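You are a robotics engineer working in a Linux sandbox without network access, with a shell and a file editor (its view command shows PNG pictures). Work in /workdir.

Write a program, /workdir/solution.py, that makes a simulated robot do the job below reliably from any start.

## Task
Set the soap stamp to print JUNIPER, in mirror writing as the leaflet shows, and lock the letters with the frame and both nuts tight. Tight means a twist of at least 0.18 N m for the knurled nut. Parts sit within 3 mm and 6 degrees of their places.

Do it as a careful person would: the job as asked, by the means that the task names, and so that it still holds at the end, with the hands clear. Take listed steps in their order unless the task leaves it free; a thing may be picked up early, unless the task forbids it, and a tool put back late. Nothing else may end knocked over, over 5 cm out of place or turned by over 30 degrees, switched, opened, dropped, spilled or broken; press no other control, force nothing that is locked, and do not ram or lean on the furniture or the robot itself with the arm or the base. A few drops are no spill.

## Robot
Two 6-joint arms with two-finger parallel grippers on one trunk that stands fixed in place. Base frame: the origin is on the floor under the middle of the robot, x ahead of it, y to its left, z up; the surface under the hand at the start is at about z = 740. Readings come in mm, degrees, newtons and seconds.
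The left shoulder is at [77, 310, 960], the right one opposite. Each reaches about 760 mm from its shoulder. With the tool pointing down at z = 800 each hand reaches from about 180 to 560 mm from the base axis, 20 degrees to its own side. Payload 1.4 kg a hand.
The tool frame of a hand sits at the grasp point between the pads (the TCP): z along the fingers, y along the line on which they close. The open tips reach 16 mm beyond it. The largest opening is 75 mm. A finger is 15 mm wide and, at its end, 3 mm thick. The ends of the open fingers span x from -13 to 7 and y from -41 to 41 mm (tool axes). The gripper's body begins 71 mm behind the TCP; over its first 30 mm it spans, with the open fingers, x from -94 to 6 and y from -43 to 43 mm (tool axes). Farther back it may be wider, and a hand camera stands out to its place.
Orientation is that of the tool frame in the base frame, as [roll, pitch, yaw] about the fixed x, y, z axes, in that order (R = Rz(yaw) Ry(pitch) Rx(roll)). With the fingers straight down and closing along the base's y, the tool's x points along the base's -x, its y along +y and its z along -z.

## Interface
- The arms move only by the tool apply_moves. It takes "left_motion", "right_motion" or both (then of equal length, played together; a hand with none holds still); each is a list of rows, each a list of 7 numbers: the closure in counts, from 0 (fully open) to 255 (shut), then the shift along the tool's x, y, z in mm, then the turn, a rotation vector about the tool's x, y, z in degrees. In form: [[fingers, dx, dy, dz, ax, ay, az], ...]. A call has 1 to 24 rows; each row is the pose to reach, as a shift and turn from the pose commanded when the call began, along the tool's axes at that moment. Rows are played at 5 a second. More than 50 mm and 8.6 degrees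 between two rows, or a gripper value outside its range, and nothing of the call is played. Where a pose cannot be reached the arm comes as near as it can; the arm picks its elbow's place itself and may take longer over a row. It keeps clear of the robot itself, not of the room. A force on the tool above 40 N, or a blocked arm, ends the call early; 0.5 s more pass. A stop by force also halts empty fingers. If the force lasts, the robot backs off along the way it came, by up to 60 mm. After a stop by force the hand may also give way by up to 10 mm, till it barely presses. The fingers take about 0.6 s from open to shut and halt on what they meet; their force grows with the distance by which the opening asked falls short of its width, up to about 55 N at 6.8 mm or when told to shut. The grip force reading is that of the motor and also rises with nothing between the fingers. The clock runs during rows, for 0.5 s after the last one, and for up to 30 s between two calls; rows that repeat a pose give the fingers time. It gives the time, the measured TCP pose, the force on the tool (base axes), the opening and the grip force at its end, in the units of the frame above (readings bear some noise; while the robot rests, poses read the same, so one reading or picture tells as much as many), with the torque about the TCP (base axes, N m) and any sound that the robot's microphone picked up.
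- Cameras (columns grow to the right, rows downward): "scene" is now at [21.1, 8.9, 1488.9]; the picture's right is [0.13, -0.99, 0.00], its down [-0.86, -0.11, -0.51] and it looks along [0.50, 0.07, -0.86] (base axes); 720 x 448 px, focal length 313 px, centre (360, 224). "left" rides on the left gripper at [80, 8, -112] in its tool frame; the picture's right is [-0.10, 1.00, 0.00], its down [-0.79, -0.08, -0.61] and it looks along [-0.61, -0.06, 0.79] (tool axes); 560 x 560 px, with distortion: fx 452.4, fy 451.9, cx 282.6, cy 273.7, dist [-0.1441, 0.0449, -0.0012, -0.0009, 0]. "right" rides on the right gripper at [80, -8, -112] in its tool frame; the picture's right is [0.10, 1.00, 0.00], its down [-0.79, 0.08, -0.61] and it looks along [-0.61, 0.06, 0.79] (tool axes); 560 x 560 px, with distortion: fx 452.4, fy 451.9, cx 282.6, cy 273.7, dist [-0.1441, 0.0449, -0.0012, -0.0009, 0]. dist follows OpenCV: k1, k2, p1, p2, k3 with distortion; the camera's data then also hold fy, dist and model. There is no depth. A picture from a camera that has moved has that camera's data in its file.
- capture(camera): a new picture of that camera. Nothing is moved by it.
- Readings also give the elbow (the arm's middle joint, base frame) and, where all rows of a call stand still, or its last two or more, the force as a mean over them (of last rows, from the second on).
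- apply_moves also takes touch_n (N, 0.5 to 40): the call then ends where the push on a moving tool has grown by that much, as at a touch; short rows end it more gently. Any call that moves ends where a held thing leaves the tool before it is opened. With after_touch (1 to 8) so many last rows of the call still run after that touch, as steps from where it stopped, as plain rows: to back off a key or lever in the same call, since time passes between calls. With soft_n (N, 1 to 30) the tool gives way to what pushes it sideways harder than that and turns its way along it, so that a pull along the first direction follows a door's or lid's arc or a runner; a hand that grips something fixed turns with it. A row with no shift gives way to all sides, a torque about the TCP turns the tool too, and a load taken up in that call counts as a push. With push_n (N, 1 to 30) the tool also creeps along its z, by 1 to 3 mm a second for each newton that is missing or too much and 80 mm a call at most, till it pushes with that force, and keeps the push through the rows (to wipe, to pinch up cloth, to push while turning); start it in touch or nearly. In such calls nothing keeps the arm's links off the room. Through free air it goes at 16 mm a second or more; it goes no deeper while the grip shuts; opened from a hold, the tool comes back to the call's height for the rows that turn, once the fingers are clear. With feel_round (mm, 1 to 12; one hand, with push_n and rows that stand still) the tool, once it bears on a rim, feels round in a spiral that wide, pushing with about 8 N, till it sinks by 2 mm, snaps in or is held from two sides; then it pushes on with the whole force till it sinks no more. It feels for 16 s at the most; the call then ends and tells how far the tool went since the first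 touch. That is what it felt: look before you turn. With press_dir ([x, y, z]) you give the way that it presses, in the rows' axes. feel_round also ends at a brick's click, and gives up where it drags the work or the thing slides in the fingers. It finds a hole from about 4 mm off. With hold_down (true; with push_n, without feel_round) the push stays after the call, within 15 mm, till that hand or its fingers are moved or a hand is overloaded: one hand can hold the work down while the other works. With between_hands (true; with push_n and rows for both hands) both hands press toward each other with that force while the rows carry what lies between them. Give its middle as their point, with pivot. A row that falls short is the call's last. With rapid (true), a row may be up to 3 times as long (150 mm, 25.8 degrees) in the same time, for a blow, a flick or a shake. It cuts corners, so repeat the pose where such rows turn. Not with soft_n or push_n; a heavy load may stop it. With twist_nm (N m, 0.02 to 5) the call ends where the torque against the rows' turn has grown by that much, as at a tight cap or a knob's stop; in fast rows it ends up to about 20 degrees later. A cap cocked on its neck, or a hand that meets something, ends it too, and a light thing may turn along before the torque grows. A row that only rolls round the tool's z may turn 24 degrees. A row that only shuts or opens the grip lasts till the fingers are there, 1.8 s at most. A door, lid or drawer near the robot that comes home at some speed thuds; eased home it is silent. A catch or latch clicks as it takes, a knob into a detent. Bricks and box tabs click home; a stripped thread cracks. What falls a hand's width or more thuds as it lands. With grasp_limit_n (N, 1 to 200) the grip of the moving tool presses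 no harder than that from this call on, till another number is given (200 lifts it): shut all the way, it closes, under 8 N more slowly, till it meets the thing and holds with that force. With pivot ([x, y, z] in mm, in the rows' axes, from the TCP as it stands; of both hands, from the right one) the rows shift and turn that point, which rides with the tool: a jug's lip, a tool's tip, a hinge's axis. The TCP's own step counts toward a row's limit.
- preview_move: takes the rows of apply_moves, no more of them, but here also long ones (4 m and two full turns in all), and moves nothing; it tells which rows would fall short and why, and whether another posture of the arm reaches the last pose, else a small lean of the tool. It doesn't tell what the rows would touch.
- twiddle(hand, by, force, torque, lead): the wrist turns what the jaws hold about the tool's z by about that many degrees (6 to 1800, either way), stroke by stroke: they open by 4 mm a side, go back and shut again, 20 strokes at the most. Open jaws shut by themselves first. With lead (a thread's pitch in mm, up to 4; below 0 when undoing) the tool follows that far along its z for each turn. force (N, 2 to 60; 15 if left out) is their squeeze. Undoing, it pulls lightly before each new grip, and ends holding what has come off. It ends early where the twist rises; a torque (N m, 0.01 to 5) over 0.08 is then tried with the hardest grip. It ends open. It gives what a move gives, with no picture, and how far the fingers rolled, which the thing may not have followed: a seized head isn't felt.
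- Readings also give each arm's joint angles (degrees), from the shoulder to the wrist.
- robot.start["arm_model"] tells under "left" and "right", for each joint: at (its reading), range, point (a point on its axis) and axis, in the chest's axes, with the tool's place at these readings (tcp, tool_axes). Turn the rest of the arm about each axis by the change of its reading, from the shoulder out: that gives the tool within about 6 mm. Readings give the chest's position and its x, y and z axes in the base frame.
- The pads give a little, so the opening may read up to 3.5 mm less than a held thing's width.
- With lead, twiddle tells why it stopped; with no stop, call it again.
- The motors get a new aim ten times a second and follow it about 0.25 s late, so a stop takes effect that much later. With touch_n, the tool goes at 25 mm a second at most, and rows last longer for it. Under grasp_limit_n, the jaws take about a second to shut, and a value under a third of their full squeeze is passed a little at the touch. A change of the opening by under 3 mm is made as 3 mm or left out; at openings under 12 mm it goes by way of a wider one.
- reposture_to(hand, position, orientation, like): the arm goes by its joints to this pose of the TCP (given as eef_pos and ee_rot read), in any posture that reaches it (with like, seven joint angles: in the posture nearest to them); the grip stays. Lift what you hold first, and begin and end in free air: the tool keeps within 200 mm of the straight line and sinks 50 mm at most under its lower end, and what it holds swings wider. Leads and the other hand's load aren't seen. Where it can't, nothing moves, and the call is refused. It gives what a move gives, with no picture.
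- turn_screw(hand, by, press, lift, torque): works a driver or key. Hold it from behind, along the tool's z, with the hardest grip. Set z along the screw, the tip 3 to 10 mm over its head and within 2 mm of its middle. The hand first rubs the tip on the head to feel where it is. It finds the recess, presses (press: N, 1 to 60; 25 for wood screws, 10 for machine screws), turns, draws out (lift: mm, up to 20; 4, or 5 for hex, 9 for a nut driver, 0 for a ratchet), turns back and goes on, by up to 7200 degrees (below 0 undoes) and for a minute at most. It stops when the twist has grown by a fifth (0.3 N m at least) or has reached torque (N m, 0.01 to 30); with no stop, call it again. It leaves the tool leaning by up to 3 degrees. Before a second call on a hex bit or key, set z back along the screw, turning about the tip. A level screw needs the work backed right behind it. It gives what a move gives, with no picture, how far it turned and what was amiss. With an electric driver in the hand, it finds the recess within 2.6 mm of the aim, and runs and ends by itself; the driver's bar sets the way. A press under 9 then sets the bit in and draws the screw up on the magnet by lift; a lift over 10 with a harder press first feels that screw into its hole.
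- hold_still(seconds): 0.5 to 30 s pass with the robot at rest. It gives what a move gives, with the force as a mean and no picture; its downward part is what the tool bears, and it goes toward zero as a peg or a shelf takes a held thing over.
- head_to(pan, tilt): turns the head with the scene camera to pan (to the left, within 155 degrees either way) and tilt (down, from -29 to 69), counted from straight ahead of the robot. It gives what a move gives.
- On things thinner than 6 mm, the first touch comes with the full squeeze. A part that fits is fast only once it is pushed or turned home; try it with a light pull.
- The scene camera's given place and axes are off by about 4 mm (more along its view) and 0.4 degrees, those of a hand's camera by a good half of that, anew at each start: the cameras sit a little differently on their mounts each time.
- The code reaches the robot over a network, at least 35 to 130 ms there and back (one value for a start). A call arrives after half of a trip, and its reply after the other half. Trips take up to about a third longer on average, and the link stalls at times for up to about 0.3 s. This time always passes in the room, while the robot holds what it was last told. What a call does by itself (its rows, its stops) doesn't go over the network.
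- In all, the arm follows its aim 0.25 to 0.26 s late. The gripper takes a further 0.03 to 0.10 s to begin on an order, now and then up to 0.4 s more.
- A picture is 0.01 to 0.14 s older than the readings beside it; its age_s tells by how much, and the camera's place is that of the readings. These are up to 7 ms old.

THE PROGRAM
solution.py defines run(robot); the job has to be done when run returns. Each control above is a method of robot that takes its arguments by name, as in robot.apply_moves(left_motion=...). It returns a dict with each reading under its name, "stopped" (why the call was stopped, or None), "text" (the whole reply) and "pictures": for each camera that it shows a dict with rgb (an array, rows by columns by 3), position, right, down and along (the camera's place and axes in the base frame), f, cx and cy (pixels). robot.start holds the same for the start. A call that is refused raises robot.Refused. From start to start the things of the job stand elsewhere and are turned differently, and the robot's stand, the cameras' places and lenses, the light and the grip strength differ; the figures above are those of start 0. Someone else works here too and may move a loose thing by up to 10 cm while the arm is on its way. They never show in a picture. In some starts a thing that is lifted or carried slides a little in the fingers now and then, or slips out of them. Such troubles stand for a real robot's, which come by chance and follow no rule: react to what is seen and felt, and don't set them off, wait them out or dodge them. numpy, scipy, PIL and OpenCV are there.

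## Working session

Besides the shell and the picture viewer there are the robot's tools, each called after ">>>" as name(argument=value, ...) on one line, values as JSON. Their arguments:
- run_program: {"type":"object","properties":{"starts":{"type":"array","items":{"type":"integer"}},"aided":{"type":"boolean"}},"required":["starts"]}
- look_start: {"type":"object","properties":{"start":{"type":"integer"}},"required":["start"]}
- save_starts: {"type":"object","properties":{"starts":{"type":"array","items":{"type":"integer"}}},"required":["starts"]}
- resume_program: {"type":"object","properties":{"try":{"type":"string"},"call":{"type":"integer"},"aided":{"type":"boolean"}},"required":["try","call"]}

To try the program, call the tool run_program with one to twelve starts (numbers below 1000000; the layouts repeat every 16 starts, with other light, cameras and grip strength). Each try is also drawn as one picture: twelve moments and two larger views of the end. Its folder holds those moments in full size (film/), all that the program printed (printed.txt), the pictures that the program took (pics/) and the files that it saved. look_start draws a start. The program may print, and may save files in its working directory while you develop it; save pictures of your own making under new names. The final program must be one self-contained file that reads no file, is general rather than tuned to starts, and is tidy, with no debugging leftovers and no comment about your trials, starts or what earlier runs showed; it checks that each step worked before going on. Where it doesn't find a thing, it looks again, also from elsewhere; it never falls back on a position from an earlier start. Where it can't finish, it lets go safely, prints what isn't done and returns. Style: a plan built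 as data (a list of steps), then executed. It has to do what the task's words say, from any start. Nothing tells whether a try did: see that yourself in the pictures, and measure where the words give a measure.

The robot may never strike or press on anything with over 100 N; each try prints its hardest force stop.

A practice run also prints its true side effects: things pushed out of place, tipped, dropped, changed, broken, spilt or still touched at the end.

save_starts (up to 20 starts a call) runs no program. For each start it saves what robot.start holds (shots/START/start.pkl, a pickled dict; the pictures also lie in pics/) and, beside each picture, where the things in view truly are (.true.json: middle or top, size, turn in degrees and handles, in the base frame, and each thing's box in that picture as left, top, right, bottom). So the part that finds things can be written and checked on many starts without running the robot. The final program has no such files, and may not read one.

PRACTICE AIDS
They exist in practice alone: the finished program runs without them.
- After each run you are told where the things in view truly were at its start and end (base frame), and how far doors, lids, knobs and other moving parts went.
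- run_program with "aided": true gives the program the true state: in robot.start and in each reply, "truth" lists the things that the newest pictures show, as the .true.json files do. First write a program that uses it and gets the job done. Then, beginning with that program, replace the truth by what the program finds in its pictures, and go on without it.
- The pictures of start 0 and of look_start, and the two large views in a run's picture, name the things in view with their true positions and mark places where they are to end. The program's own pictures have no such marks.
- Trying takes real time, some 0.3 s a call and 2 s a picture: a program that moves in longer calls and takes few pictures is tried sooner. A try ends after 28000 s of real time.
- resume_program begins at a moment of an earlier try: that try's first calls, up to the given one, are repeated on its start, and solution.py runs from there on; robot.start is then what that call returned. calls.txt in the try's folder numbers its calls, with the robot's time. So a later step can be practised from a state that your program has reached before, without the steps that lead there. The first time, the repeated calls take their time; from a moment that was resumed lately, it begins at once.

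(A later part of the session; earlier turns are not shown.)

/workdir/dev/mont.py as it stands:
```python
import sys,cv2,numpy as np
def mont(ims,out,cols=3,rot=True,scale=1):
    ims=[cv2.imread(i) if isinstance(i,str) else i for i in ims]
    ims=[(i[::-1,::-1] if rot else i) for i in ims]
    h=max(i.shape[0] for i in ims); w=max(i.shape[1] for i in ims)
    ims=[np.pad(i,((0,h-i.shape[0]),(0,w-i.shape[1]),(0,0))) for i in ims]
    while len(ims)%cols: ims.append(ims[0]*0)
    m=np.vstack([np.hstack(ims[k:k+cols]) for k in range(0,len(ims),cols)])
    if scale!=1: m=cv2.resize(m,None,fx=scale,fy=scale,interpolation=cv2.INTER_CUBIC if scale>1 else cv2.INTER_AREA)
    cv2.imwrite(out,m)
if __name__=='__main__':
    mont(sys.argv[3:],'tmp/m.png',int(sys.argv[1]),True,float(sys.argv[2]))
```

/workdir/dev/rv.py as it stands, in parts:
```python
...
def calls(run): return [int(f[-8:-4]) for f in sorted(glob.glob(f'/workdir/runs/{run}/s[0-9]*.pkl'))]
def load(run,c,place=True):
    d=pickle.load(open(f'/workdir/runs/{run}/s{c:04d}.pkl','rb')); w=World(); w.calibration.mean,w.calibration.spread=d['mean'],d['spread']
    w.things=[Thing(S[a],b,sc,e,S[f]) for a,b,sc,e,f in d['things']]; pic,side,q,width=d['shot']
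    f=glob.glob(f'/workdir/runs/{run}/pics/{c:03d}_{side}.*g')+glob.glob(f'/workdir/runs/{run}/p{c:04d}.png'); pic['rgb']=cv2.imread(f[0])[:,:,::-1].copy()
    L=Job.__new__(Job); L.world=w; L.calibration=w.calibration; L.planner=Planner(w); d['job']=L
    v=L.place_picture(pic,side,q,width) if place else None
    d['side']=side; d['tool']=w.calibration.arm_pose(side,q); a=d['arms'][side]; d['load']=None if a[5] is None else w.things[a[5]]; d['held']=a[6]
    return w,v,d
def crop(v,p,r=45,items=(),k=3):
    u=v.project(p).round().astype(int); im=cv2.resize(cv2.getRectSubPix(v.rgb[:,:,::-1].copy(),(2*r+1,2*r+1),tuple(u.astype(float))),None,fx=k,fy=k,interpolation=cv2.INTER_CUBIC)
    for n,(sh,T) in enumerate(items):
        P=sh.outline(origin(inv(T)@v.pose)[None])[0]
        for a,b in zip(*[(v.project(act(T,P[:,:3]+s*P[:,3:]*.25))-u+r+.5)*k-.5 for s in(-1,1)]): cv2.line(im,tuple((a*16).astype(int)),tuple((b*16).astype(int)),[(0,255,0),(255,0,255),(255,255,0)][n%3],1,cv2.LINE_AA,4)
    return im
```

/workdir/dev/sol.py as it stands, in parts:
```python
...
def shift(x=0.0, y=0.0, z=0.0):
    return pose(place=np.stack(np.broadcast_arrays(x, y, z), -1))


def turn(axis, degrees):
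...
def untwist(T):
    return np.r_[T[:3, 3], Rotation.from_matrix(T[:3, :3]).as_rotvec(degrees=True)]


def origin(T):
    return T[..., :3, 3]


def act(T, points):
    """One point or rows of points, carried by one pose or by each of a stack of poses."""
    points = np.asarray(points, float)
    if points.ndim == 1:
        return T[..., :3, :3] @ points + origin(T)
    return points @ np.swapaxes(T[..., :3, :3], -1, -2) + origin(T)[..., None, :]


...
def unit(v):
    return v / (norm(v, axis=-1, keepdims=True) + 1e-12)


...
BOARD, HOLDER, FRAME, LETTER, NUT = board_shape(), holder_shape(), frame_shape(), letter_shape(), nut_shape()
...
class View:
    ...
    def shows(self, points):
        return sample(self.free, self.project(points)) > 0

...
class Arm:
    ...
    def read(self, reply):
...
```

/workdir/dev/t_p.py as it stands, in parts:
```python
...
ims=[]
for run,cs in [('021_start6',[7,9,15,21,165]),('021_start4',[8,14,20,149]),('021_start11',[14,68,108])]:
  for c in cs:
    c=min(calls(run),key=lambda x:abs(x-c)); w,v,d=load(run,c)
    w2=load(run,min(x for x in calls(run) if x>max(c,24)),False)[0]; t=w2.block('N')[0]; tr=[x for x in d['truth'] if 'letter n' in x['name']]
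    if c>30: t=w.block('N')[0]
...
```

```bash
cd /workdir; cat src/75_lookout.py; sed -n 1,235p src/80_job.py
```

```text
# ----------------------------------------------------------------------------------------------------- looking

WORK_AREA = grid(np.arange(-260, 261, 20), np.arange(-100, 141, 20), [15])


class Lookout:
    """Moves the cameras about and keeps the world up to date."""

    def __init__(self, robot):
        self.robot, self.world = robot, World()
        self.calibration, self.planner = self.world.calibration, Planner(self.world)
        self.arms = {side: Arm(robot, side, self.calibration) for side in SIDES}
        self.shots = []

    def go(self, arm, q):
        """Takes one arm to these joint angles, with the other one out of the way."""
        for other in self.arms.values():
            if other is not arm:
                self.park(other)
        arm.follow(self.planner.way(arm, q))

    def park(self, arm):
        if abs(arm.q - PARKED).max() > 5:
            arm.follow(self.planner.way(arm, PARKED))

    def overview(self):
        """Finds the board, the holder and the frame with the head's camera."""
        world, calibration = self.world, self.calibration
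        for arm in self.arms.values():
            arm.reposture(PARKED) if arm.tool[2, 3] > 900 else self.park(arm)
        for head in [None, (0, 62), (20, 56), (-15, 56), (10, 68)]:
            if head:
                self.robot.head_to(pan=head[0], tilt=head[1])
            view = View(self.robot.capture(camera='scene')['pictures']['scene'])
            stated = view.pose
            for shape, colour in [(BOARD, 'wood'), (HOLDER, 'red')]:
                match = world.find_large(view, shape, colour, TABLE_Z)
                if match is None:
                    break
                with world.riding_along():
                    calibration.set_landmark(shape, match.pose)
                    calibration.see_landmark(view, view.free, 'scene', stated, shape)
            else:
                world.find_frame(view)
                return
        raise Setback('the board and the holder are not in sight')

    def place_picture(self, picture, side, q, width):
        """The view in a hand's picture, placed by the board and the holder in it."""
        view, calibration = View(picture), self.calibration
        if width > FULL_WIDTH - 1:
            calibration.see_fingers(view, side, FULL_WIDTH)
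        view.pose = calibration.camera_pose(side, q)
        hide_gripper(view, calibration.arm_pose(side, q), width)
        free = self.world.unhidden(view, self.world.things)
        with self.world.riding_along():
            view.landmarks = {shape: calibration.see_landmark(view, free, side, q, shape) for shape in (BOARD, HOLDER)}
        return view

    def look(self, arm):
        shot = self.robot.capture(camera=arm.side)['pictures'][arm.side], arm.side, arm.q, arm.width
        self.shots = self.shots[-11:] + [shot]
        view = self.place_picture(*shot)
        arm.update_load()
        return view

    def look_at(self, points, weights, distance, sides=SIDES, liking=None):
        """Looks from a new angle at as many of the points as can be; `liking` rates the camera's places."""
        targets = points[self.planner.chance.choice(len(points), min(12, len(points)), False, weights / sum(weights))]
        options = []
        for side in sides:
            tools, q = self.planner.viewpoints(side, targets, distance)
            cameras = tools @ CAMERA_MOUNT[side]
            x, y, depth = np.moveaxis(act(inv(cameras), points), -1, 0)
            shown = (abs(x) < np.where(y < -.13 * depth, .55, .18) * depth) & (abs(y / depth + .15) < .4) & (depth < 430)
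            novelty = np.min([norm(q - shot[2], axis=1) for shot in self.shots if shot[1] == side]
                             + [np.full(len(q), 60)], 0)
            gain = shown @ weights * novelty / (600 + abs(q - self.arms[side].q).sum(1) + 150 * strain(q))
            gain = gain * (liking(origin(cameras)) if liking else 1)
            options += [(gain[k], side, q[k]) for k in np.argsort(-gain)[:1]]
        if not options:
            raise Setback('there is no point of view within reach')
        _, side, q = max(options, key=lambda option: option[0])
        self.go(self.arms[side], q)
        self.arms[side].set_fingers(FULL_WIDTH)
        return self.look(self.arms[side])

    def survey(self):
        """Shows each hand the board from several sides, which tells its errors, and notes what lies about."""
        self.overview()
        weights = np.where((abs(WORK_AREA[:, :2] - (0, 30)) < (200, 110)).all(1), 1, .5)
        for side in SIDES:
            weights = weights ** .3
            for _ in range(4):
                self.calibration.doubt(.05)
                points = act(self.world.board, WORK_AREA)
                view = self.look_at(points, weights, 310, [side], lambda cameras: cameras[:, 2] - TABLE_Z)
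                weights = weights * np.where(view.shows(points), .4, 1)
        for last in (False, True):
            self.calibration.doubt(0 if last else .05)
            for shot in self.shots[-8:]:
                self.calibration.travelled(shot[1], np.full(6, 90))
                view = self.place_picture(*shot)
                if last:
                    self.world.notice(view)
        for side in SIDES:
            self.calibration.travelled(side, np.full(6, 90))

    def search(self, find, name):
        """Looks about till `find` gives a thing."""
        weights = np.ones(len(WORK_AREA))
        for distance in [310, 310, 280, 280, 250, 250, 220, 220, 220, 220]:
            if find():
                break
            points = act(self.world.board, WORK_AREA)
            view = self.look_at(points, weights, distance)
            self.world.notice(view)
            weights = weights * np.where(view.shows(points), .15, 1)
        if not find():
            raise Setback(f'{name} is not in sight')
        return find()

    def identified(self, char):
        """The block with this letter, looked at till it is sure which one it is and which way it faces."""
        for _ in range(10):
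            thing, doubtful = self.search(lambda: self.world.block(char), f'letter {char}')
            if doubtful is None:
                break

            def shows_faces(cameras):
                toward = unit(act(inv(doubtful.pose), cameras) - LETTER.middle)
                return (.1 + np.minimum(abs(toward[:, 1]), .7) + np.clip(toward[:, 2], 0, .7)) ** 3

            self.world.notice(self.look_at(doubtful.centre[None], np.ones(1), 205, liking=shows_faces))
        return thing
# ---------------------------------------------------------------------------------------------------- handling

def above(tool, height):
    """The tool's pose when it is drawn up by that much within the plane of its pads."""
    return shift(*height * unit((0, 0, 1) - tool[:3, 1] * tool[2, 1])) @ tool


class Handler(Lookout):
    """Picks things up, turns them over and sets them down."""

    def hover(self, arm, grasp, width, height=25):
        """Brings the opened fingers over a grasp and looks."""
        self.go(arm, arm.angles(above(grasp, height + 20)))
        arm.set_fingers(width + FINGER_ROOM)
        arm.glide(above(grasp, height), 5)
        return self.look(arm)

    def pick(self, thing, move):
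        """Gives the arm with the thing lifted, or None if the thing was not where it had been seen."""
        arm, planned = self.arms[move.side], thing.pose
        height = max(22, TABLE_Z + 42 - act(planned @ move.grasp, PINCH)[2])
        view = self.hover(arm, planned @ move.grasp, move.width, height)
        if thing not in self.world.notice(view) or not alike(thing.shape, thing.pose, planned, 12, 12):
            return None
        grasp = thing.pose @ move.grasp
        if np.isinf(self.planner.crowding(thing, grasp[None], move.width, .2)[0]):
            return None
        arm.follow(arm.line([arm.tool, above(grasp, height - 5), grasp], 2.5))
        arm.set_fingers(0)
        if not move.width - 4 < arm.width < move.width + 1.5:
            self.release(arm, max(move.width, arm.width))
            return None
        arm.load, arm.held, thing.base = thing, clamped(thing.shape, inv(arm.tool) @ thing.pose), BOARD
        arm.glide(shift(z=height + 5) @ arm.tool, 6)
        return arm

    def release(self, arm, width, height=25):
        arm.set_fingers(width + FINGER_ROOM)
        arm.load = None
        arm.glide(above(arm.tool, height), 5)

    def look_at_load(self, arm):
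        """Finds how the held thing now sits in the fingers."""
        view = self.look(arm)
        match = sight_in_hand(view, arm.load.shape, arm.tool, arm.held)
        if match.edges < .4:
            raise Setback('the held thing cannot be made out')
        arm.held = inv(arm.tool) @ match.pose
        arm.update_load()
        return view

    def bring_over(self, arm, goal, height):
        self.go(arm, arm.angles(shift(z=height) @ goal @ inv(arm.held)))
        return self.look_at_load(arm)

    def set_down(self, arm, wanted):
        thing = arm.load
        if thing.shape is FRAME:
            rests = twins(FRAME, self.world.board @ RAILS)
            rest = rests[self.planner.placing_costs(arm, rests).argmin()]
            self.bring_over(arm, rest, 35)
        else:
            self.world.notice(self.bring_over(arm, self.planner.resting_pose(arm, wanted), 35), thing)
            rest = self.planner.resting_pose(arm, wanted)
            if not alike(thing.shape, shift(z=35) @ rest, thing.pose, 15, 25):
                self.bring_over(arm, rest, 35)
        arm.follow(arm.line([arm.tool] + [shift(z=z) @ rest @ inv(arm.held) for z in (30, -.7)], 3))
        self.release(arm, arm.width)
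        thing.pose, thing.score = squared(thing.shape, rest, (0, 0, 1)), 0
        self.world.notice(self.look(arm))

    def put_aside(self, thing):
        arm = self.pick(thing, self.planner.first_move(thing))
        if arm is None:
            raise Setback('a stray part could not be picked up')
        self.set_down(arm, thing.pose)

    def fetch(self, find, goals, height):
        """Takes the thing that `find` gives, regrasping as needed, to that height over one of the goals.

        The goals are poses in the holder's frame. Gives the arm and the index of the goal that it can reach.
        """
        for _ in range(10):
            thing = find()
            move = self.planner.first_move(thing, self.world.holder @ goals)
            arm = self.pick(thing, move)
            if arm is None:
                self.planner.whim += .3
            elif move.stopover is not None:
                self.set_down(arm, move.stopover)
            else:
                costs = self.planner.placing_costs(arm, self.world.holder @ goals)
                if np.isinf(costs.min()):
                    costs = self.planner.placing_costs(arm, shift(z=height) @ self.world.holder @ goals)
                choice = costs.argmin()
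                if np.isfinite(costs[choice]):
                    expect_holder(self.bring_over(arm, self.world.holder @ goals[choice], height))
                    if np.isfinite(self.planner.placing_costs(arm, self.world.holder @ goals[[choice]])[0]):
                        return arm, choice
                self.planner.whim += .3
                self.set_down(arm, self.world.holder @ goals[choice])
        raise Setback('no grasp took hold as it should')

    def let_go(self):
        """Leaves both hands empty and over the work. What has slipped out is forgotten, and so will be sought."""
        for arm in self.arms.values():
            if arm.closure == 255:
                arm.read(self.robot.hold_still(seconds=1))
                if arm.load and arm.width < 6:
                    self.world.forget(arm.load)
                    arm.load = None
                if arm.load:
                    arm.glide(shift(z=max(0, TABLE_Z + 65 - arm.load.centre[2])) @ arm.tool, 3)
                    self.set_down(arm, arm.load.pose)
                    continue
                arm.set_fingers(arm.width + FINGER_ROOM)
            arm.load = None
            if arm.tool[2, 3] < TABLE_Z + 80:
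                arm.glide(shift(z=TABLE_Z + 85 - arm.tool[2, 3]) @ arm.tool, 5)

    def recover(self):
        """After a setback: empties the hands, then looks at the whole table and closely at where it happened."""
        self.planner.whim += .5
        spot = min((act(arm.tool, PINCH) for arm in self.arms.values()), key=lambda point: point[2])
        self.let_go()
        self.overview()
        if self.shots and self.world.in_work_area(spot):
            points = grid(spot[0] + np.arange(-40, 41, 20), spot[1] + np.arange(-40, 41, 20), [TABLE_Z + 15])
            for distance in (300, 230):
                self.world.notice(self.look_at(points, np.ones(len(points)), distance))

    def withdraw(self):
        self.let_go()
        for arm in self.arms.values():
            self.park(arm)


def expect_holder(view):
    if view.landmarks[HOLDER].edges < .35:
        raise Setback('the holder is not where it was')


# --------------------------------------------------------------------------------------------------------- job

LETTER_WIDTH, ENTRY_ROLL, LAST_GAP = 12.0, 9.0, 1.5
SPIN_GRIP, TIGHT = 8, .4  # the reading of the twist includes the wrist's friction, hence the margin over 0.18 N m


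def letter_pose(index, gap=0.0, lean=1, inset=POCKET_HALF[1] - 12, height=0.0, roll=0.0):
    """A letter's pose in the holder's frame: `gap` from the row so far, and leaning toward one long wall of the pocket.

    The low edge of its foot is `inset` from that wall and `height` over the floor.
    """
    return (shift(POCKET_HALF[0] - (index + .5) * LETTER_WIDTH - gap, lean * (inset - POCKET_HALF[1]),
                  POCKET_FLOOR + height) @ turn('x', lean * roll) @ shift(y=lean * 12))


class Job(Handler):
    """The steps of the job. Each one checks its result, and may be called again after a setback."""

    def __init__(self, robot):
        super().__init__(robot)
        self.row, self.nuts, self.holder_goal = [], {}, None

    def on_holder(self, thing):
        return inv(self.world.holder) @ thing.pose

    def along_holder(self, *vector):
        return self.world.holder[:3, :3] @ vector

    def look_at_holder(self):
        points = act(self.world.holder, grid(np.linspace(-60, 60, 9), [0], [STUD_TOP]))
        return self.look_at(points, np.ones(len(points)), 215,
                            liking=lambda cameras: unit(cameras - points.mean(0))[:, 2] ** 8)

    def bring_holder_near(self):
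        """Draws the holder nearer by its studs, one at a time, if the pocket is out of easy reach."""
        studs = grid([-STUD_X, STUD_X], [0], [32])
        if self.holder_goal is None:
            self.holder_goal = self.planner.nearer_holder()
        for _ in range(8):
            here = act(self.world.holder, studs)
            ways = (act(self.holder_goal, studs) - here) * (1, 0, 0)
            end = ways[:, 0].argmin()
            if ways[end, 0] > -3:
                return
            side, grasp = self.planner.stud_grasp(here[end])
            arm, grasp = self.arms[side], inv(self.world.holder) @ grasp
            expect_holder(self.hover(arm, self.world.holder @ grasp, 12))
            arm.glide(self.world.holder @ grasp)
            arm.set_fingers(0)
            start = arm.tool
            arm.shove(shift(max(ways[end, 0], ways[end, 0] - ways[1 - end, 0] - 18)) @ start, np.arange(3, 13, 1.5))
            with self.world.riding_along():
                here[end] += origin(arm.tool - start) * (1, 1, 0)
                self.calibration.set_landmark(HOLDER, shift(*here.mean(0)) @ swing((1, 0, 0), here[1] - here[0]))
            self.calibration.loosen(BOARD, 3, 1)
            arm.press()
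            self.release(arm, 12)
            self.world.notice(self.look_at_holder())
        raise Setback('the holder does not come nearer')

    def set_letters(self, count):
        """Makes the first so many letters of the word stand in the pocket, with nothing else on the holder."""
        for _ in range(3 * len(WORD)):
            strays = [thing for thing in self.world.things if thing.base is BOARD
                      and (abs(act(self.on_holder(thing), thing.shape.middle)[:2]) < (85, 28)).all()]
            if strays:
                self.put_aside(min(strays, key=lambda thing: origin(self.on_holder(thing)) @ (1, 0, -5)))
                self.proofread(self.look_at_holder())
            elif len(self.row) < count:
                self.add_letter(len(self.row))
            else:
                return
        raise Setback('the letters do not stay in the pocket')

    def add_letter(self, index):
        leans = (1, -1)
        goals = np.array([letter_pose(index, .3, lean, .5, 0, ENTRY_ROLL / 2) for lean in leans])
        arm, choice = self.fetch(lambda: self.identified(WORD[index]), goals, 36)
        letter = arm.load
        for _ in range(5):
            if self.slip_in(arm, index, leans[choice]):
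                break
            arm.glide(shift(z=28) @ arm.tool, 4)
            self.look_at_load(arm)
        else:
            raise Setback('the letter does not go into the pocket')
        gap = max(0, (letter_pose(index) - self.on_holder(letter))[0, 3])
        self.release(arm, arm.width)
        letter.base, letter.pose = HOLDER, self.world.holder @ letter_pose(index, gap)
        self.row.append(letter)
        self.proofread(self.look(arm))

    def slip_in(self, arm, index, lean):
```

```bash
cd /workdir; sed -n 235,445p src/80_job.py; cat dev/dbg.py dev/full.py dev/rv.py dev/m.py dev/l.sh e.sh build.sh; ls runs/021_start6/ | head -20; ls runs/021_start6/pics | head
```

```text
    def slip_in(self, arm, index, lean):
        """Dips one edge of the foot into the pocket, stands the letter up along that wall and closes up the row."""
        def at(gap, inset, height, roll):
            return self.world.holder @ letter_pose(index, gap, lean, inset, height, roll) @ inv(arm.held)

        def foot_heights():
            return act(self.on_holder(arm.load), grid([0], [-12, 12], [0]))[:, 2] - POCKET_FLOOR

        def gap_left():
            return (letter_pose(index) - self.on_holder(arm.load))[0, 3]

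        last = index == len(WORD) - 1
        gap = .8 if last else 4.5
        arm.follow(arm.line([arm.tool] + [at(5, 3, z, ENTRY_ROLL) for z in (28, 9)], 3))
        self.look_at_load(arm)
        arm.follow(arm.line([arm.tool] + [at(gap, 3, z, ENTRY_ROLL) for z in (7, -1.5)], 1.5))
        if foot_heights().min() > 3.5:
            return False
        arm.press(self.along_holder(0, -2 * lean, -1.5))
        roll = 1 if strain(arm.angles(at(0, .3, 0, 1))) < 2.5 else ENTRY_ROLL / 2
        arm.glide(at(gap, .3, 0, roll), 2, self.along_holder(0, -lean, -2.5))
        arm.press(rows=2)
        self.look_at_load(arm)
        for force in () if last else (1, 2, 3.5, 5):
            if foot_heights().max() > 3.5 or gap_left() < .6:
                break
            arm.glide(at(-1, .6, .3, roll), 1.5, self.along_holder(force, 0, 0))
            arm.press((0, 0, -1.5), rows=2)
            self.look_at_load(arm)
        return foot_heights().max() < 3.5 and (last or gap_left() < 1.6)

    def proofread(self, view):
        """Reads the row; from the first letter that is not where it belongs, the blocks count as loose again."""
        def reads(index):
            evidence = max((read_letter(view, view.free, self.world.holder @ letter_pose(index, gap), 3)
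                            for gap in (0, 1.2, 2.4)), key=np.max)
            return evidence[ALPHABET.index(WORD[index]), 0] > max(.12, .75 * evidence.max())

        unread = range(len(self.row))
        for looks_left in (3, 2, 1, 0):
            unread = [index for index in unread if not reads(index)]
            if not unread:
                return
            if looks_left:
                view = self.look_at_holder()
        expect_holder(view)
        for letter in self.row[unread[0]:]:
            letter.base, letter.score = BOARD, 0
        del self.row[unread[0]:]
        raise Setback(f'letter {WORD[unread[0]]} is not in its place')

    def put_on_frame(self):
        self.proofread(self.look_at_holder())
        self.set_letters(len(WORD))
        goals = twins(FRAME, shift(.4, 0, FRAME_SEAT + 2))
        arm, choice = self.fetch(lambda: self.search(lambda: self.world.all(FRAME), 'the frame')[0], goals, 42)
        frame = arm.load

        def at(height):
            return self.world.holder @ shift(z=height - FRAME_SEAT - 2) @ goals[choice]

        def height():
            return act(self.on_holder(frame), grid([-STUD_X, STUD_X], [0], [0]))[:, 2].max()

        for _ in range(10):
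            arm.carry(at(STUD_TOP + 7), 2.5)
            self.look_at_load(arm)
            arm.carry(at(STUD_TOP - 4), 1.5)
            self.look_at_load(arm)
            if height() < STUD_TOP - 1.5:
                arm.carry(at(FRAME_SEAT + 9), 1.5)
                if height() < FRAME_SEAT + 13:
                    arm.carry(at(FRAME_SEAT - 2), 1.5)
                    self.look_at_load(arm)
                    if height() < FRAME_SEAT + 4:
                        break
        else:
            raise Setback('the frame does not go over the studs and the letters')
        self.release(arm, arm.width, 35)
        view = self.look(arm)
        match = sight_frame(view, view.free, at(FRAME_SEAT))
        if not (convincing(FRAME, match) and alike(FRAME, match.pose, at(FRAME_SEAT), 3, 3)):
            raise Setback('the frame does not lie on the holder')
        frame.base, frame.pose = HOLDER, at(FRAME_SEAT)

    def start_nut(self, end):
        """Puts a nut over the stud at one end."""
        goals = twins(NUT, shift(end * STUD_X, 0, STUD_TOP - 7))
        arm, choice = self.fetch(lambda: self.search(lambda: self.world.loose(NUT), 'a nut')[0], goals, 30)
        nut = arm.load

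        def at(height):
            return self.world.holder @ shift(z=height + 7) @ goals[choice]

        for _ in range(6):
            arm.carry(at(6), 2.5)
            self.look_at_load(arm)
            arm.carry(at(-3), 1.5)
            if self.on_holder(nut)[2, 3] > STUD_TOP - 2:
                arm.send(np.zeros((5, 6)), push_n=6, feel_round=5, press_dir=(-arm.tool[2, :3]).tolist())
            else:
                arm.press((0, 0, -4))
            self.look_at_load(arm)
            x, y, z = origin(self.on_holder(nut))
            if z < STUD_TOP - 4 and math.hypot(x - end * STUD_X, y) < 3:
                break
            arm.glide(shift(z=12) @ arm.tool)
        else:
            raise Setback('the nut does not find the stud')
        arm.press()
        self.release(arm, arm.width)
        nut.base, nut.pose, self.nuts[end] = HOLDER, at(z - STUD_TOP), nut
        self.gauge_nut(self.look(arm), end, 6)

    def gauge_nut(self, view, end, reach):
        """How far the nut on a stud is from the frame; it may have moved by `reach` mm since it was last seen."""
        nut = self.nuts[end]
        match = max((refine(view, view.free, NUT, shift(z=z) @ nut.pose, [.3, .3, 1.5, .5, .5, 1])
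                     for z in np.arange(-reach, reach + 1, 2)), key=lambda m: m.score)
        if not convincing(NUT, match):
            self.world.forget(self.nuts.pop(end))
            raise Setback('the nut is not on its stud')
        nut.pose = shift(z=match.pose[2, 3] - nut.pose[2, 3]) @ nut.pose
        return self.on_holder(nut)[2, 3] - FRAME_SEAT - FRAME_THICKNESS

    def screw_down(self, end, tight):
        """Spins a nut down with a grip so light that it slips once the nut is home, then twists it till it resists."""
        if end not in self.nuts:
            self.start_nut(end)
        nut = self.nuts[end]
        side, grasps = self.planner.stroke(nut)
        arm = self.arms[side]

        def stroke():
            return np.array([arm.angles(shift(*origin(nut.pose)) @ grasp) for grasp in grasps])

        left = self.gauge_nut(self.hover(arm, shift(*origin(nut.pose)) @ grasps[0], 2 * NUT_RADIUS), end, 4)
        arm.glide(shift(*origin(nut.pose)) @ grasps[0])
        for _ in range(int(15 * 360 / (len(grasps) * Grasps.STEP))):
            if left < .6 and self.resists(arm, tight):
                self.release(arm, 2 * NUT_RADIUS)
                return
            path = stroke()
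            arm.set_fingers(0, SPIN_GRIP)
            with contextlib.suppress(Setback):
                arm.follow(path[1:], (0, 0, -1.5))
                arm.press(rows=1)
            arm.set_fingers(2 * NUT_RADIUS + FINGER_ROOM)
            arm.follow(path[:norm(path - arm.q, axis=1).argmin() + 1:2][::-1], rapid=True)
            left = self.gauge_nut(self.look(arm), end, 0)
        raise Setback('the nut does not come down')

    @staticmethod
    def resists(arm, twist_nm):
        """Twists the nut between the fingers harder and harder; False if it turns on freely."""
        arm.set_fingers(0)
        start, most = arm.tool, 0
        for torque in np.arange(.3, 2, .15):
            arm.press((0, 0, -3), (0, 0, -torque))
            most = max(most, arm.moment[2])
            if most >= twist_nm or norm(untwist(inv(start) @ arm.tool)[3:]) > 12 + 40 * most:
                break
        arm.press()
        arm.set_fingers(2 * NUT_RADIUS + FINGER_ROOM)
        return most >= twist_nm

    def inspect(self):
        """A last look at the word, the frame and the nuts."""
        view = self.look_at_holder()
        if any(self.gauge_nut(view, end, 2) > 2 for end in (-1, 1)):
            raise Setback('a nut does not sit on the frame')
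        self.proofread(view)


# -------------------------------------------------------------------------------------------------------- plan

ATTEMPTS = 6
PLAN = [('look over the table', Job.survey),
        ('have the holder within reach', Job.bring_holder_near),
        *[(f'set letter {char}', Job.set_letters, count) for count, char in enumerate(WORD, 1)],
        ('put the frame over the letters', Job.put_on_frame),
        ('screw down the first nut', Job.screw_down, -1, TIGHT * .6),
        ('screw down and tighten the second nut', Job.screw_down, 1, TIGHT),
        ('tighten the first nut', Job.screw_down, -1, TIGHT),
        ('inspect the stamp', Job.inspect)]


def carry_out(job, title, action, *arguments):
    """Does one step of the plan, with a fresh look after each setback; tells whether it is done."""
    for attempt in range(ATTEMPTS):
        try:
            if attempt:
                job.recover()
            action(job, *arguments)
        except (Setback, job.robot.Refused) as setback:
            print(f'{title}: {setback}')
        else:
            job.planner.whim = 0.0
            return True
    return False


def run(robot):
    job = Job(robot)
    undone = list(itertools.dropwhile(lambda step: carry_out(job, *step), PLAN))
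    if not carry_out(job, 'take the hands away', Job.withdraw):
        undone.append(('take the hands away',))
    print('Not done: ' + '; '.join(step[0] for step in undone) if undone else f'The stamp is set to {WORD} and locked.')
import pickle, time, os, traceback
cv2.setNumThreads(1)
np.set_printoptions(suppress=True,precision=1,linewidth=190)
LOGF=open('log.txt','w'); STATE={'n':0,'calls':0}
def log(*a): print(f"[{STATE['calls']} {STATE.get('t',0):.0f}s]",*a,file=LOGF,flush=True)
class Spy:
    def __init__(s,r): s.r=r; s.start=r.start; s.Refused=r.Refused
    def __getattr__(s,n):
        f=getattr(s.r,n)
        def g(**k):
            x=f(**k); STATE['calls']+=1; STATE['t']=x.get('time_s',STATE.get('t',0)); STATE['last']=x
            if 'truth' in x and n=='capture': STATE['truth']=x['truth']
            extra={a:b for a,b in x.items() if a not in s.start and a not in('truth','stopped','text')}
            if x.get('stopped') or (extra and n!='capture' and any('mean' not in e and 'allow' not in e for e in extra)): log('  ',n,x.get('stopped'),{a:b for a,b in extra.items() if 'mean' not in a and 'allow' not in a})
            return x
        return g
def overlay(v,items,name):
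    im=cv2.resize(v.rgb[:500,:,::-1],None,fx=2,fy=2,interpolation=cv2.INTER_CUBIC)
    for sh,T in items:
        P=sh.outline(origin(inv(T)@v.pose)[None])[0]
        for a,b in zip(v.project(act(T,P[:,:3]-P[:,3:]*.2))*2+.5,v.project(act(T,P[:,:3]+P[:,3:]*.2))*2+.5):
            cv2.line(im,tuple((a*16).clip(-1e5,1e5).astype(int)),tuple((b*16).clip(-1e5,1e5).astype(int)),(0,255,0),1,cv2.LINE_AA,4)
    cv2.imwrite(name,im,[cv2.IMWRITE_JPEG_QUALITY,88])
SHN={LETTER:'letter',NUT:'nut',FRAME:'frame',BOARD:'board',HOLDER:'holder'}
def show(job,v):
    w=job.world; overlay(v,[(BOARD,w.board),(HOLDER,w.holder)]+[(t.shape,t.pose) for t in w.things],f"v{v.call:04d}.jpg")
def snap(job):
    w=job.world
    return dict(mean=w.calibration.mean.copy(),spread=w.calibration.spread.copy(),things=[(SHN[t.shape],t.pose,t.score,t.evidence,SHN[t.base]) for t in w.things],
        arms={s:(a.motors,a.slack,a.width,a.closure,a.aim,w.things.index(a.load) if a.load in w.things else None,a.held) for s,a in job.arms.items()},truth=STATE.get('truth'))
def truth(key):
    T=STATE.get('truth',[]); return [(t['name'][:8],t['centre'],t.get('yaw'),t.get('tilt')) for t in T if any(k in t['name'] for k in key.split(','))]
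def name(t): return ALPHABET[t.evidence.max(1).argmax()] if t.shape is LETTER else SHN[t.shape]
def true_of(t):
    T=[x for x in STATE.get('truth',[]) if SHN[t.shape] in x['name']]
    if not T: return ''
    x=min(T,key=lambda x:norm(x['centre']-t.centre)); return f"true:{x['name'][7]} d{t.centre-x['centre']} z{x['centre'][2]:.0f} yaw{x.get('yaw')} tilt{x.get('tilt')}"
def wrap(cls,n,before=None,after=None):
    f=getattr(cls,n)
    def g(*a,**k):
        s=before(*a,**k) if before else None
        r=f(*a,**k)
        if after: after(s,r,*a,**k)
        return r
    setattr(cls,n,g)
def rel(t): return untwist(inv(STATE['job'].world.holder)@t.pose)
wrap(Lookout,'__init__',lambda s,r:STATE.update(job=s))
def _b(job,pic,side,q,width):
    if 'call' not in pic: pic['call']=STATE['calls']
    pickle.dump(dict(snap(job),shot=(dict(pic,rgb=None),side,q,width)),open(f"s{pic['call']:04d}.pkl",'wb'))
def _a(s,v,job,pic,side,q,width):
    v.call=pic['call']; show(job,v); L=[(round(float(m.edges),2),round(float(m.shown),2)) for m in v.landmarks.values()]
    if STATE['calls']<40 or any(e<.55 and s>.15 for e,s in L): log('  look',v.call,side,L,job.calibration.mean[58:])
wrap(Lookout,'place_picture',_b,_a)
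def _a(s,r,w,v,held=None):
    show(STATE['job'],v)
    for t in s:
        if t not in w.things: log('  lost',name(t),t.centre)
    for t in w.things:
        if t not in s: log('  new',name(t),t.centre,'tilt %.0f score %.0f'%(tilt_of(t.pose),t.score))
wrap(World,'notice',lambda w,*a:list(w.things),_a)
wrap(Handler,'pick',lambda j,t,m:log('pick',name(t),t.centre,'tilt %.0f'%tilt_of(t.pose),m.side,act(m.grasp,PINCH),m.width,'lean %.0f'%(180-tilt_of(t.pose@m.grasp)),'direct' if m.stopover is None else untwist(m.stopover)),
     lambda s,r,j,t,m:log('  picked' if r else '  PICK FAILED',j.arms[m.side].width))
def _a(s,v,j,arm): show(j,v); log('  in hand',rel(arm.load),'slip',untwist(about(-PINCH,arm.held@inv(s)))[[0,2,4]],true_of(arm.load))
wrap(Handler,'look_at_load',lambda j,arm:arm.held,_a)
wrap(Handler,'set_down',lambda j,arm,w:arm.load,lambda t,r,j,arm,w:log('  set down',t.centre,'tilt %.0f'%tilt_of(t.pose),t in j.world.things,true_of(t)))
def _a(s,r,arm,*a,**k):
    if arm.load and abs(rel(arm.load)[1])<15 and rel(arm.load)[2]<48: log('     ',rel(arm.load))
wrap(Arm,'send',None,_a)
def _a(s,r,j,i): log('SET',WORD[i],rel(j.row[i])[:1],[x[1] for x in truth('holder')],true_row(),'cpu %.0f'%time.process_time())
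def true_row():
    T={t['name']:t for t in STATE.get('truth',[])}; h=T.get('type holder')
    if not h: return ''
    H=inv(shift(*h['centre'][:2],740)@turn('z',h['yaw']))
    return ' '.join('%s%s/%s'%(t['name'][7:9].strip(),act(H,t['centre']).round().astype(int),t.get('tilt')) for t in STATE['truth'] if any(k in t['name'] for k in('letter','nut','frame')) and (abs(act(H,t['centre'])[:2])<(85,28)).all())
wrap(Job,'add_letter',None,_a)
wrap(Job,'gauge_nut',None,lambda s,r,j,v,e,reach:(show(j,v),log('  nut',e,'left %.1f'%r,true_of(j.nuts[e]))))
wrap(Job,'screw_down',None,lambda s,r,j,e,t:log('SCREWED',e,truth('holder'),true_row()))
wrap(Job,'put_on_frame',None,lambda s,r,j:log('FRAMED',truth('holder'),true_row()))
wrap(Job,'look_at_holder',None,lambda s,r,j:log('  holder look',untwist(j.world.holder)[[0,1,5]],truth('holder,board')))
def _a(s,r,arm,force=None,torque=(0,0,0),rows=3):
    if torque[2]: log('    twist %.2f'%torque[2],arm.moment,'turned %.1f'%untwist(arm.tool@inv(s))[5])
wrap(Arm,'press',lambda arm,*a,**k:arm.tool,_a)
_rl=read_letter
def read_letter(view,free,T,play=2):
    e=_rl(view,free,T,play)
    if play==3: STATE.setdefault('reads',[]).append((view.call,round((37.6-(inv(STATE['job'].world.holder)@T)[0,3])/12),e))
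    return e
def _a(s,r,j,v):
    R=STATE.pop('reads',[]); out=[]
    for k in range(0,len(R),3):
        g=np.argmax([x[2].max() for x in R[k:k+3]]); c,i,e=R[k+g]; own=e[ALPHABET.index(WORD[i]),0]; e=e.copy(); e[ALPHABET.index(WORD[i]),0]=0; out.append('%s%d %.2f/%.2f'%(WORD[i],g,own,e.max()))
    log('  read',*out)
wrap(Job,'proofread',None,_a)
wrap(Setback,'__init__',lambda s,*a:log('SETBACK',*a))
def restore(robot,path):
    d=pickle.load(open('/workdir/runs/'+path,'rb')); job=Job(robot); w=job.world; S={v:k for k,v in SHN.items()}
    w.calibration.mean,w.calibration.spread=d['mean'],d['spread']; w.things+=[Thing(S[a],b,c,e,S[f]) for a,b,c,e,f in d['things']]
    for s,(m,sl,wd,cl,aim,ld,held) in d['arms'].items():
        a=job.arms[s]; a.slack,a.closure,a.aim,a.held=sl,cl,aim,held; a.load=None if ld is None else w.things[ld]
    return job
_run=run
def run(robot):
    try: _run(Spy(robot))
    except Exception: log('CRASH',traceback.format_exc()[-900:])
    log('END cpu %.0f'%time.process_time())
# replay helpers
import os; os.environ['OPENBLAS_NUM_THREADS']='1'
from sol import *
import pickle,glob,sys,time
from mont import mont
np.set_printoptions(suppress=True,precision=2,linewidth=170)
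S={'letter':LETTER,'nut':NUT,'frame':FRAME,'board':BOARD,'holder':HOLDER}
def calls(run): return [int(f[-8:-4]) for f in sorted(glob.glob(f'/workdir/runs/{run}/s[0-9]*.pkl'))]
def load(run,c,place=True):
    d=pickle.load(open(f'/workdir/runs/{run}/s{c:04d}.pkl','rb')); w=World(); w.calibration.mean,w.calibration.spread=d['mean'],d['spread']
    w.things=[Thing(S[a],b,sc,e,S[f]) for a,b,sc,e,f in d['things']]; pic,side,q,width=d['shot']
    f=glob.glob(f'/workdir/runs/{run}/pics/{c:03d}_{side}.*g')+glob.glob(f'/workdir/runs/{run}/p{c:04d}.png'); pic['rgb']=cv2.imread(f[0])[:,:,::-1].copy()
    L=Job.__new__(Job); L.world=w; L.calibration=w.calibration; L.planner=Planner(w); d['job']=L
    v=L.place_picture(pic,side,q,width) if place else None
    d['side']=side; d['tool']=w.calibration.arm_pose(side,q); a=d['arms'][side]; d['load']=None if a[5] is None else w.things[a[5]]; d['held']=a[6]
    return w,v,d
def crop(v,p,r=45,items=(),k=3):
    u=v.project(p).round().astype(int); im=cv2.resize(cv2.getRectSubPix(v.rgb[:,:,::-1].copy(),(2*r+1,2*r+1),tuple(u.astype(float))),None,fx=k,fy=k,interpolation=cv2.INTER_CUBIC)
    for n,(sh,T) in enumerate(items):
        P=sh.outline(origin(inv(T)@v.pose)[None])[0]
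        for a,b in zip(*[(v.project(act(T,P[:,:3]+s*P[:,3:]*.25))-u+r+.5)*k-.5 for s in(-1,1)]): cv2.line(im,tuple((a*16).astype(int)),tuple((b*16).astype(int)),[(0,255,0),(255,0,255),(255,255,0)][n%3],1,cv2.LINE_AA,4)
    return im
# m.py run cols "x0,y0,x1,y1" scale ids...
import sys,cv2,glob; sys.path.insert(0,'/workdir/dev')
from mont import mont
x0,y0,x1,y1=map(int,sys.argv[3].split(',')); ims=[]
for k in sys.argv[5:]:
    r=sys.argv[1]
    if ':' in k: s,k=k.split(':'); r=r+'_start'+s
    else: r+='*'
    f=min(glob.glob(f'/workdir/runs/{r}/v*.jpg'),key=lambda f:abs(int(f[-8:-4])-int(k)+.1)); im=cv2.imread(f)[y0:y1,x0:x1].copy(); cv2.putText(im,f.split('start')[1][:-4],(4,20),0,.7,(0,255,255),2); ims.append(im)
mont(ims,'/workdir/tmp/m.png',int(sys.argv[2]),False,float(sys.argv[4]))
#!/bin/bash
# l.sh RUN START from to
awk -v a=$3 -v b=$4 '{n=substr($1,2)+0} n>=a&&n<=b' /workdir/runs/$1_start$2/log.txt | grep -v "${5:- new \| look }" | sed 's/  */ /g; s/\[ /[/g; s/^\[\([0-9]*\) [0-9]*s\]/\1/' | cut -c1-150
#!/bin/bash
cd /workdir/dev; (echo "from ed import *"; cat) | python3 -; cd ..; ./build.sh dev/sol.py
#!/bin/bash
# build.sh [out] [extra files]
cd /workdir; out=${1:-solution.py}; shift
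python3 - "$out" "$@" <<'P'
import sys,glob
parts=[open(f).read().strip('\n') for f in sorted(glob.glob('/workdir/src/[0-9]*.py'))+sys.argv[2:]]
open(sys.argv[1],'w').write('\n\n\n'.join(parts)+'\n')
P
calls.txt
film
film.png
log.txt
pics
printed.txt
s0005.pkl
s0007.pkl
s0009.pkl
s0011.pkl
s0015.pkl
s0017.pkl
s0019.pkl
s0022.pkl
s0028.pkl
s0033.pkl
s0035.pkl
s0040.pkl
s0043.pkl
s0046.pkl
000_left.json
000_left.png
000_right.json
000_right.png
000_scene.json
000_scene.png
003_scene.json
003_scene.png
005_left.json
005_left.png
```

```bash
cd /workdir; ls runs/021_start6/pics | grep -v json | tr '\n' ' '; echo; ls runs/021_start6/ | grep pkl | tr '\n' ' '; echo; head -30 runs/021_start6/calls.txt | cut -c1-120; du -sh runs; df -h . | tail -1
```

```text
000_left.png 000_right.png 000_scene.png 003_scene.png 005_left.png 008_left.png 011_left.png 013_left.png 019_right.png 022_right.png 024_right.png 028_right.png 036_left.png 043_left.png 045_left.png 051_left.png 055_left.png 058_left.png 062_left.png 065_left.png 068_left.png 070_left.png 076_left.png 080_left.png 083_left.png 086_left.png 090_left.png 092_left.png 094_left.png 100_left.png 103_left.png 107_left.png 110_left.png 113_left.png 116_left.png 118_left.png 124_left.png 127_left.png 132_left.png 134_left.png 140_left.png 146_left.png 150_left.png 155_left.png 158_scene.png 161_left.png 163_left.png 168_left.png 173_left.png 176_left.png 181_left.png 184_left.png 187_left.png 193_left.png 198_left.png 201_left.png 206_left.png 209_left.png 212_left.png 216_left.png 218_left.png 222_scene.png 224_left.png 226_left.png 232_left.png 236_scene.png 239_left.png 241_left.png 244_scene.png 246_right.png 248_right.png 251_scene.png 253_left.png 255_left.png 260_scene.png 262_left.png 264_left.png 
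s0005.pkl s0007.pkl s0009.pkl s0011.pkl s0015.pkl s0017.pkl s0019.pkl s0022.pkl s0028.pkl s0033.pkl s0035.pkl s0040.pkl s0043.pkl s0046.pkl s0049.pkl s0052.pkl s0054.pkl s0056.pkl s0061.pkl s0064.pkl s0067.pkl s0070.pkl s0073.pkl s0075.pkl s0077.pkl s0082.pkl s0085.pkl s0088.pkl s0091.pkl s0094.pkl s0096.pkl s0098.pkl s0103.pkl s0106.pkl s0110.pkl s0112.pkl s0117.pkl s0122.pkl s0126.pkl s0130.pkl s0136.pkl s0138.pkl s0142.pkl s0147.pkl s0149.pkl s0154.pkl s0157.pkl s0160.pkl s0165.pkl s0170.pkl s0172.pkl s0177.pkl s0180.pkl s0183.pkl s0186.pkl s0188.pkl s0194.pkl s0196.pkl s0201.pkl s0208.pkl s0210.pkl s0215.pkl s0217.pkl s0222.pkl s0224.pkl s0230.pkl s0232.pkl 
1 1.4 s reposture_to
2 3.1 s reposture_to
3 3.2 s capture
4 8.1 s apply_moves
5 8.3 s capture
6 13.1 s apply_moves
7 13.2 s capture
8 19.1 s apply_moves
9 19.2 s capture
10 22.1 s apply_moves
11 22.2 s capture
12 28.3 s apply_moves
13 29.9 s apply_moves
14 33.6 s apply_moves
15 33.7 s capture
16 39.4 s apply_moves
17 39.5 s capture
18 43.4 s apply_moves
19 43.5 s capture
20 49.7 s apply_moves
21 50.9 s apply_moves
22 51.0 s capture
23 75.3 s apply_moves
24 77.8 s apply_moves
25 80.8 s apply_moves
26 81.9 s apply_moves
27 83.3 s apply_moves
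28 83.4 s capture
29 87.0 s apply_moves
30 88.0 s apply_moves
1.7G	runs
/dev/vda        252G  3.2G   79G   4% /
```

```bash
cd /workdir/dev; python3 - <<'E'
s=open('rv.py').read()
s=s.replace("""f=glob.glob(f'/workdir/runs/{run}/pics/{c:03d}_{side}.*g')+glob.glob(f'/workdir/runs/{run}/p{c:04d}.png'); pic['rgb']=cv2.imread(f[0])[:,:,::-1].copy()""",
"""f=sorted([x for x in glob.glob(f'/workdir/runs/{run}/pics/*.png') if 'scene' not in x and '/000_' not in x],key=lambda x:int(x.split('/')[-1].split('_')[0]))[calls(run).index(c)]; assert side in f; pic['rgb']=cv2.imread(f)[:,:,::-1].copy()""")
open('rv.py','w').write(s)
E
cat > t_n.py <<'E'
from rv import *
ims=[]
for run,cs in [('021_start6',None),('021_start4',None)]:
    cs=calls(run)
    for c in cs[:8]+cs[8:60:1]:
        d=pickle.load(open(f'/workdir/runs/{run}/s{c:04d}.pkl','rb'))
        t=[x for x in d['truth'] or [] if x['name'].startswith('letter') and x['name'][7]=='N']
        if c==cs[0]: print([x for x in d['truth']][:3])
        if t: print(run,c,t[0]['centre'],t[0].get('yaw'),t[0].get('tilt'),[(e[2].round(2),untwist(T)[5].round()) for a,T,sc,e,f in d['things'] if a=='letter' and norm(act(T,LETTER.middle)-t[0]['centre'])<10])
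E
python3 t_n.py | cut -c1-400 | awk 'NR%2==1' | head -60
```

```text
[{'name': 'type holder', 'centre': [528.0, 140.0, 760.0], 'size': [170.0, 56.0, 41.0], 'yaw': -90.0, 'tilt': 0, 'foot_top_z': [740.0, 781.0]}, {'name': 'letter j type block', 'centre': [367.0, 267.0, 760.0], 'size': [12.0, 24.0, 25.0], 'yaw': -180.0, 'tilt': 0, 'foot_top_z': [748.0, 773.0]}, {'name': 'letter u type block', 'centre': [337.0, 43.0, 752.0], 'size': [12.0, 24.0, 25.0], 'yaw': 2.0, 'ti
```

```bash
cd /workdir/dev; sed -i "s/\[7\]=='N'/[7]=='n'/; /if c==cs\[0\]/d" t_n.py; python3 t_n.py | sed 's/array//g; s/np.float64//g; s/021_start//' | cut -c1-200 | awk '{k=$0; sub(/^[0-9]+ [0-9]+/,"",k)} k!=p{print} {p=k}' | head -50
```

```text
6 5 [451.0, 328.0, 760.0] 103.0 0 []
6 9 [451.0, 328.0, 760.0] 103.0 0 [(([1.35, 1.72]), (106.0))]
6 15 [451.0, 328.0, 760.0] 103.0 0 [(([2.93, 3.29]), (103.0))]
6 19 [451.0, 328.0, 760.0] 103.0 0 [(([3.81, 5.01]), (104.0))]
6 165 [451.0, 328.0, 760.0] 103.0 0 [(([5.01, 3.81]), (-76.0))]
6 170 [526.0, 126.0, 805.0] 91.0 5 [(([7.06, 5.91]), (-90.0))]
6 172 [528.0, 132.0, 778.0] 90.0 9 [(([7.06, 5.91]), (-90.0))]
6 177 [527.0, 132.0, 767.0] 90.0 1 [(([7.06, 5.91]), (-90.0))]
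6 180 [527.0, 132.0, 766.0] 90.0 0 [(([7.06, 5.91]), (-90.0))]
4 5 [383.0, 344.0, 752.0] 151.0 0 []
4 149 [525.0, 203.0, 803.0] 84.0 4 []
4 151 [530.0, 205.0, 781.0] 83.0 14 [(([7.79, 5.49]), (-96.0))]
4 155 [440.0, 307.0, 799.0] 90.0 11 [(([7.79, 5.49]), (-90.0))]
4 159 [442.0, 307.0, 800.0] 90.0 11 []
4 163 [441.0, 306.0, 798.0] 90.0 11 []
4 167 [442.0, 305.0, 795.0] 90.0 11 [(([7.79, 5.49]), (-90.0))]
4 171 [443.0, 305.0, 798.0] 90.0 11 [(([7.79, 5.49]), (-90.0))]
4 175 [441.0, 303.0, 796.0] 90.0 11 []
4 179 [441.0, 304.0, 797.0] 90.0 11 [(([7.79, 5.49]), (-90.0))]
4 183 [441.0, 305.0, 796.0] 90.0 11 [(([7.79, 5.49]), (-90.0))]
4 187 [444.0, 306.0, 800.0] 90.0 11 [(([7.79, 5.49]), (-90.0))]
4 191 [442.0, 305.0, 797.0] 90.0 11 [(([7.79, 5.49]), (-90.0))]
4 195 [444.0, 305.0, 802.0] 90.0 11 [(([7.79, 5.49]), (-90.0))]
```

```bash
cd /workdir/dev; cat > t_n2.py <<'E'
from rv import *
ims=[]
for run,cs in [('021_start6',[7,9,11,15,17,19,22,165]),('021_start4',None),('021_start11',None)]:
    cs=cs or calls(run)[:8]
    for c in cs:
        w,v,d=load(run,c)
        t=[x for x in d['truth'] or [] if x['name'].startswith('letter n')]
        if not t: continue
        hold=[x for x in d['truth'] if 'board' in x['name']]
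        p=np.array(t[0]['centre'])
        th=[x for x in w.things if norm(x.centre-p)<12]
        if th: p=th[0].centre
        if v.shows(p):
            im=crop(v,p,30,k=4); cv2.putText(im,f'{run[9:]}:{c}',(2,14),0,.5,(0,255,255)); ims.append(im)
    d=pickle.load(open(f'/workdir/runs/{run}/s{calls(run)[-1]:04d}.pkl','rb'))
    print([(x['name'][7],x['centre'],x['yaw']) for x in d['truth'] if 'letter' in x['name'] and x['centre'][0]>500])
mont(ims,'/workdir/tmp/m.png',6,False,1)
E
python3 t_n2.py
```

```text
[('j', [528.0, 103.0, 766.0], -90.0), ('u', [527.0, 115.0, 766.0], -90.0), ('n', [527.0, 132.0, 766.0], 90.0)]
[('j', [527.0, 176.0, 766.0], -96.0), ('u', [527.0, 191.0, 766.0], -95.0)]
[]
```

View /workdir/tmp/m.png

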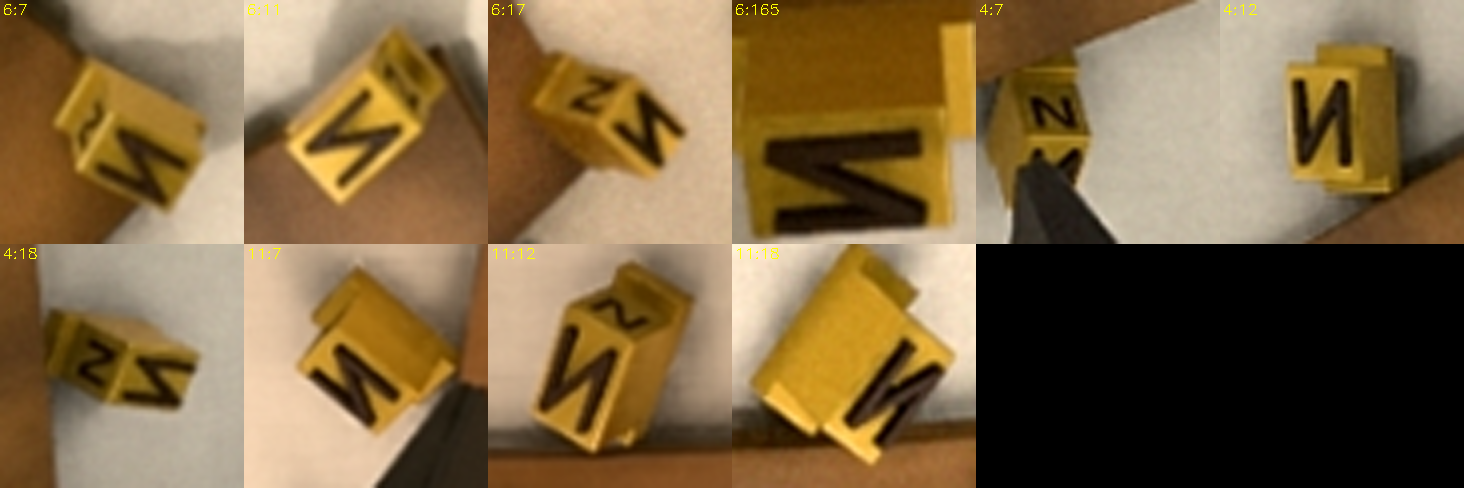

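```bash
cd /workdir/dev; cat > t_n2.py <<'E'
from rv import *
rows={}
for run in ['021_start6','021_start4','021_start11','021_start9']:
    for c in calls(run)[:8]:
        w,v,d=load(run,c)
        for t in d['truth']:
            if t['name'].startswith('letter') and t['name'][7] in 'nie' and t['tilt']==0:
                p=np.array(t['centre']); T=shift(*p)@turn('z',t['yaw']); e=unit(act(inv(T),origin(v.pose)))
                if v.shows(p) and abs(e[1])>.35:
                    im=crop(v,p,30,k=3); cv2.putText(im,f'{run[9:]}:{c} {e[1]:.1f}',(2,14),0,.5,(0,255,255)); rows.setdefault((t['name'][7],e[1]>0),[]).append(im)
ims=[]
for k in sorted(rows): ims+=(rows[k]+[rows[k][0]*0]*8)[:6]
mont(ims,'/workdir/tmp/m.png',6,False,1)
E
python3 t_n2.py
```

```text
(no output)
```

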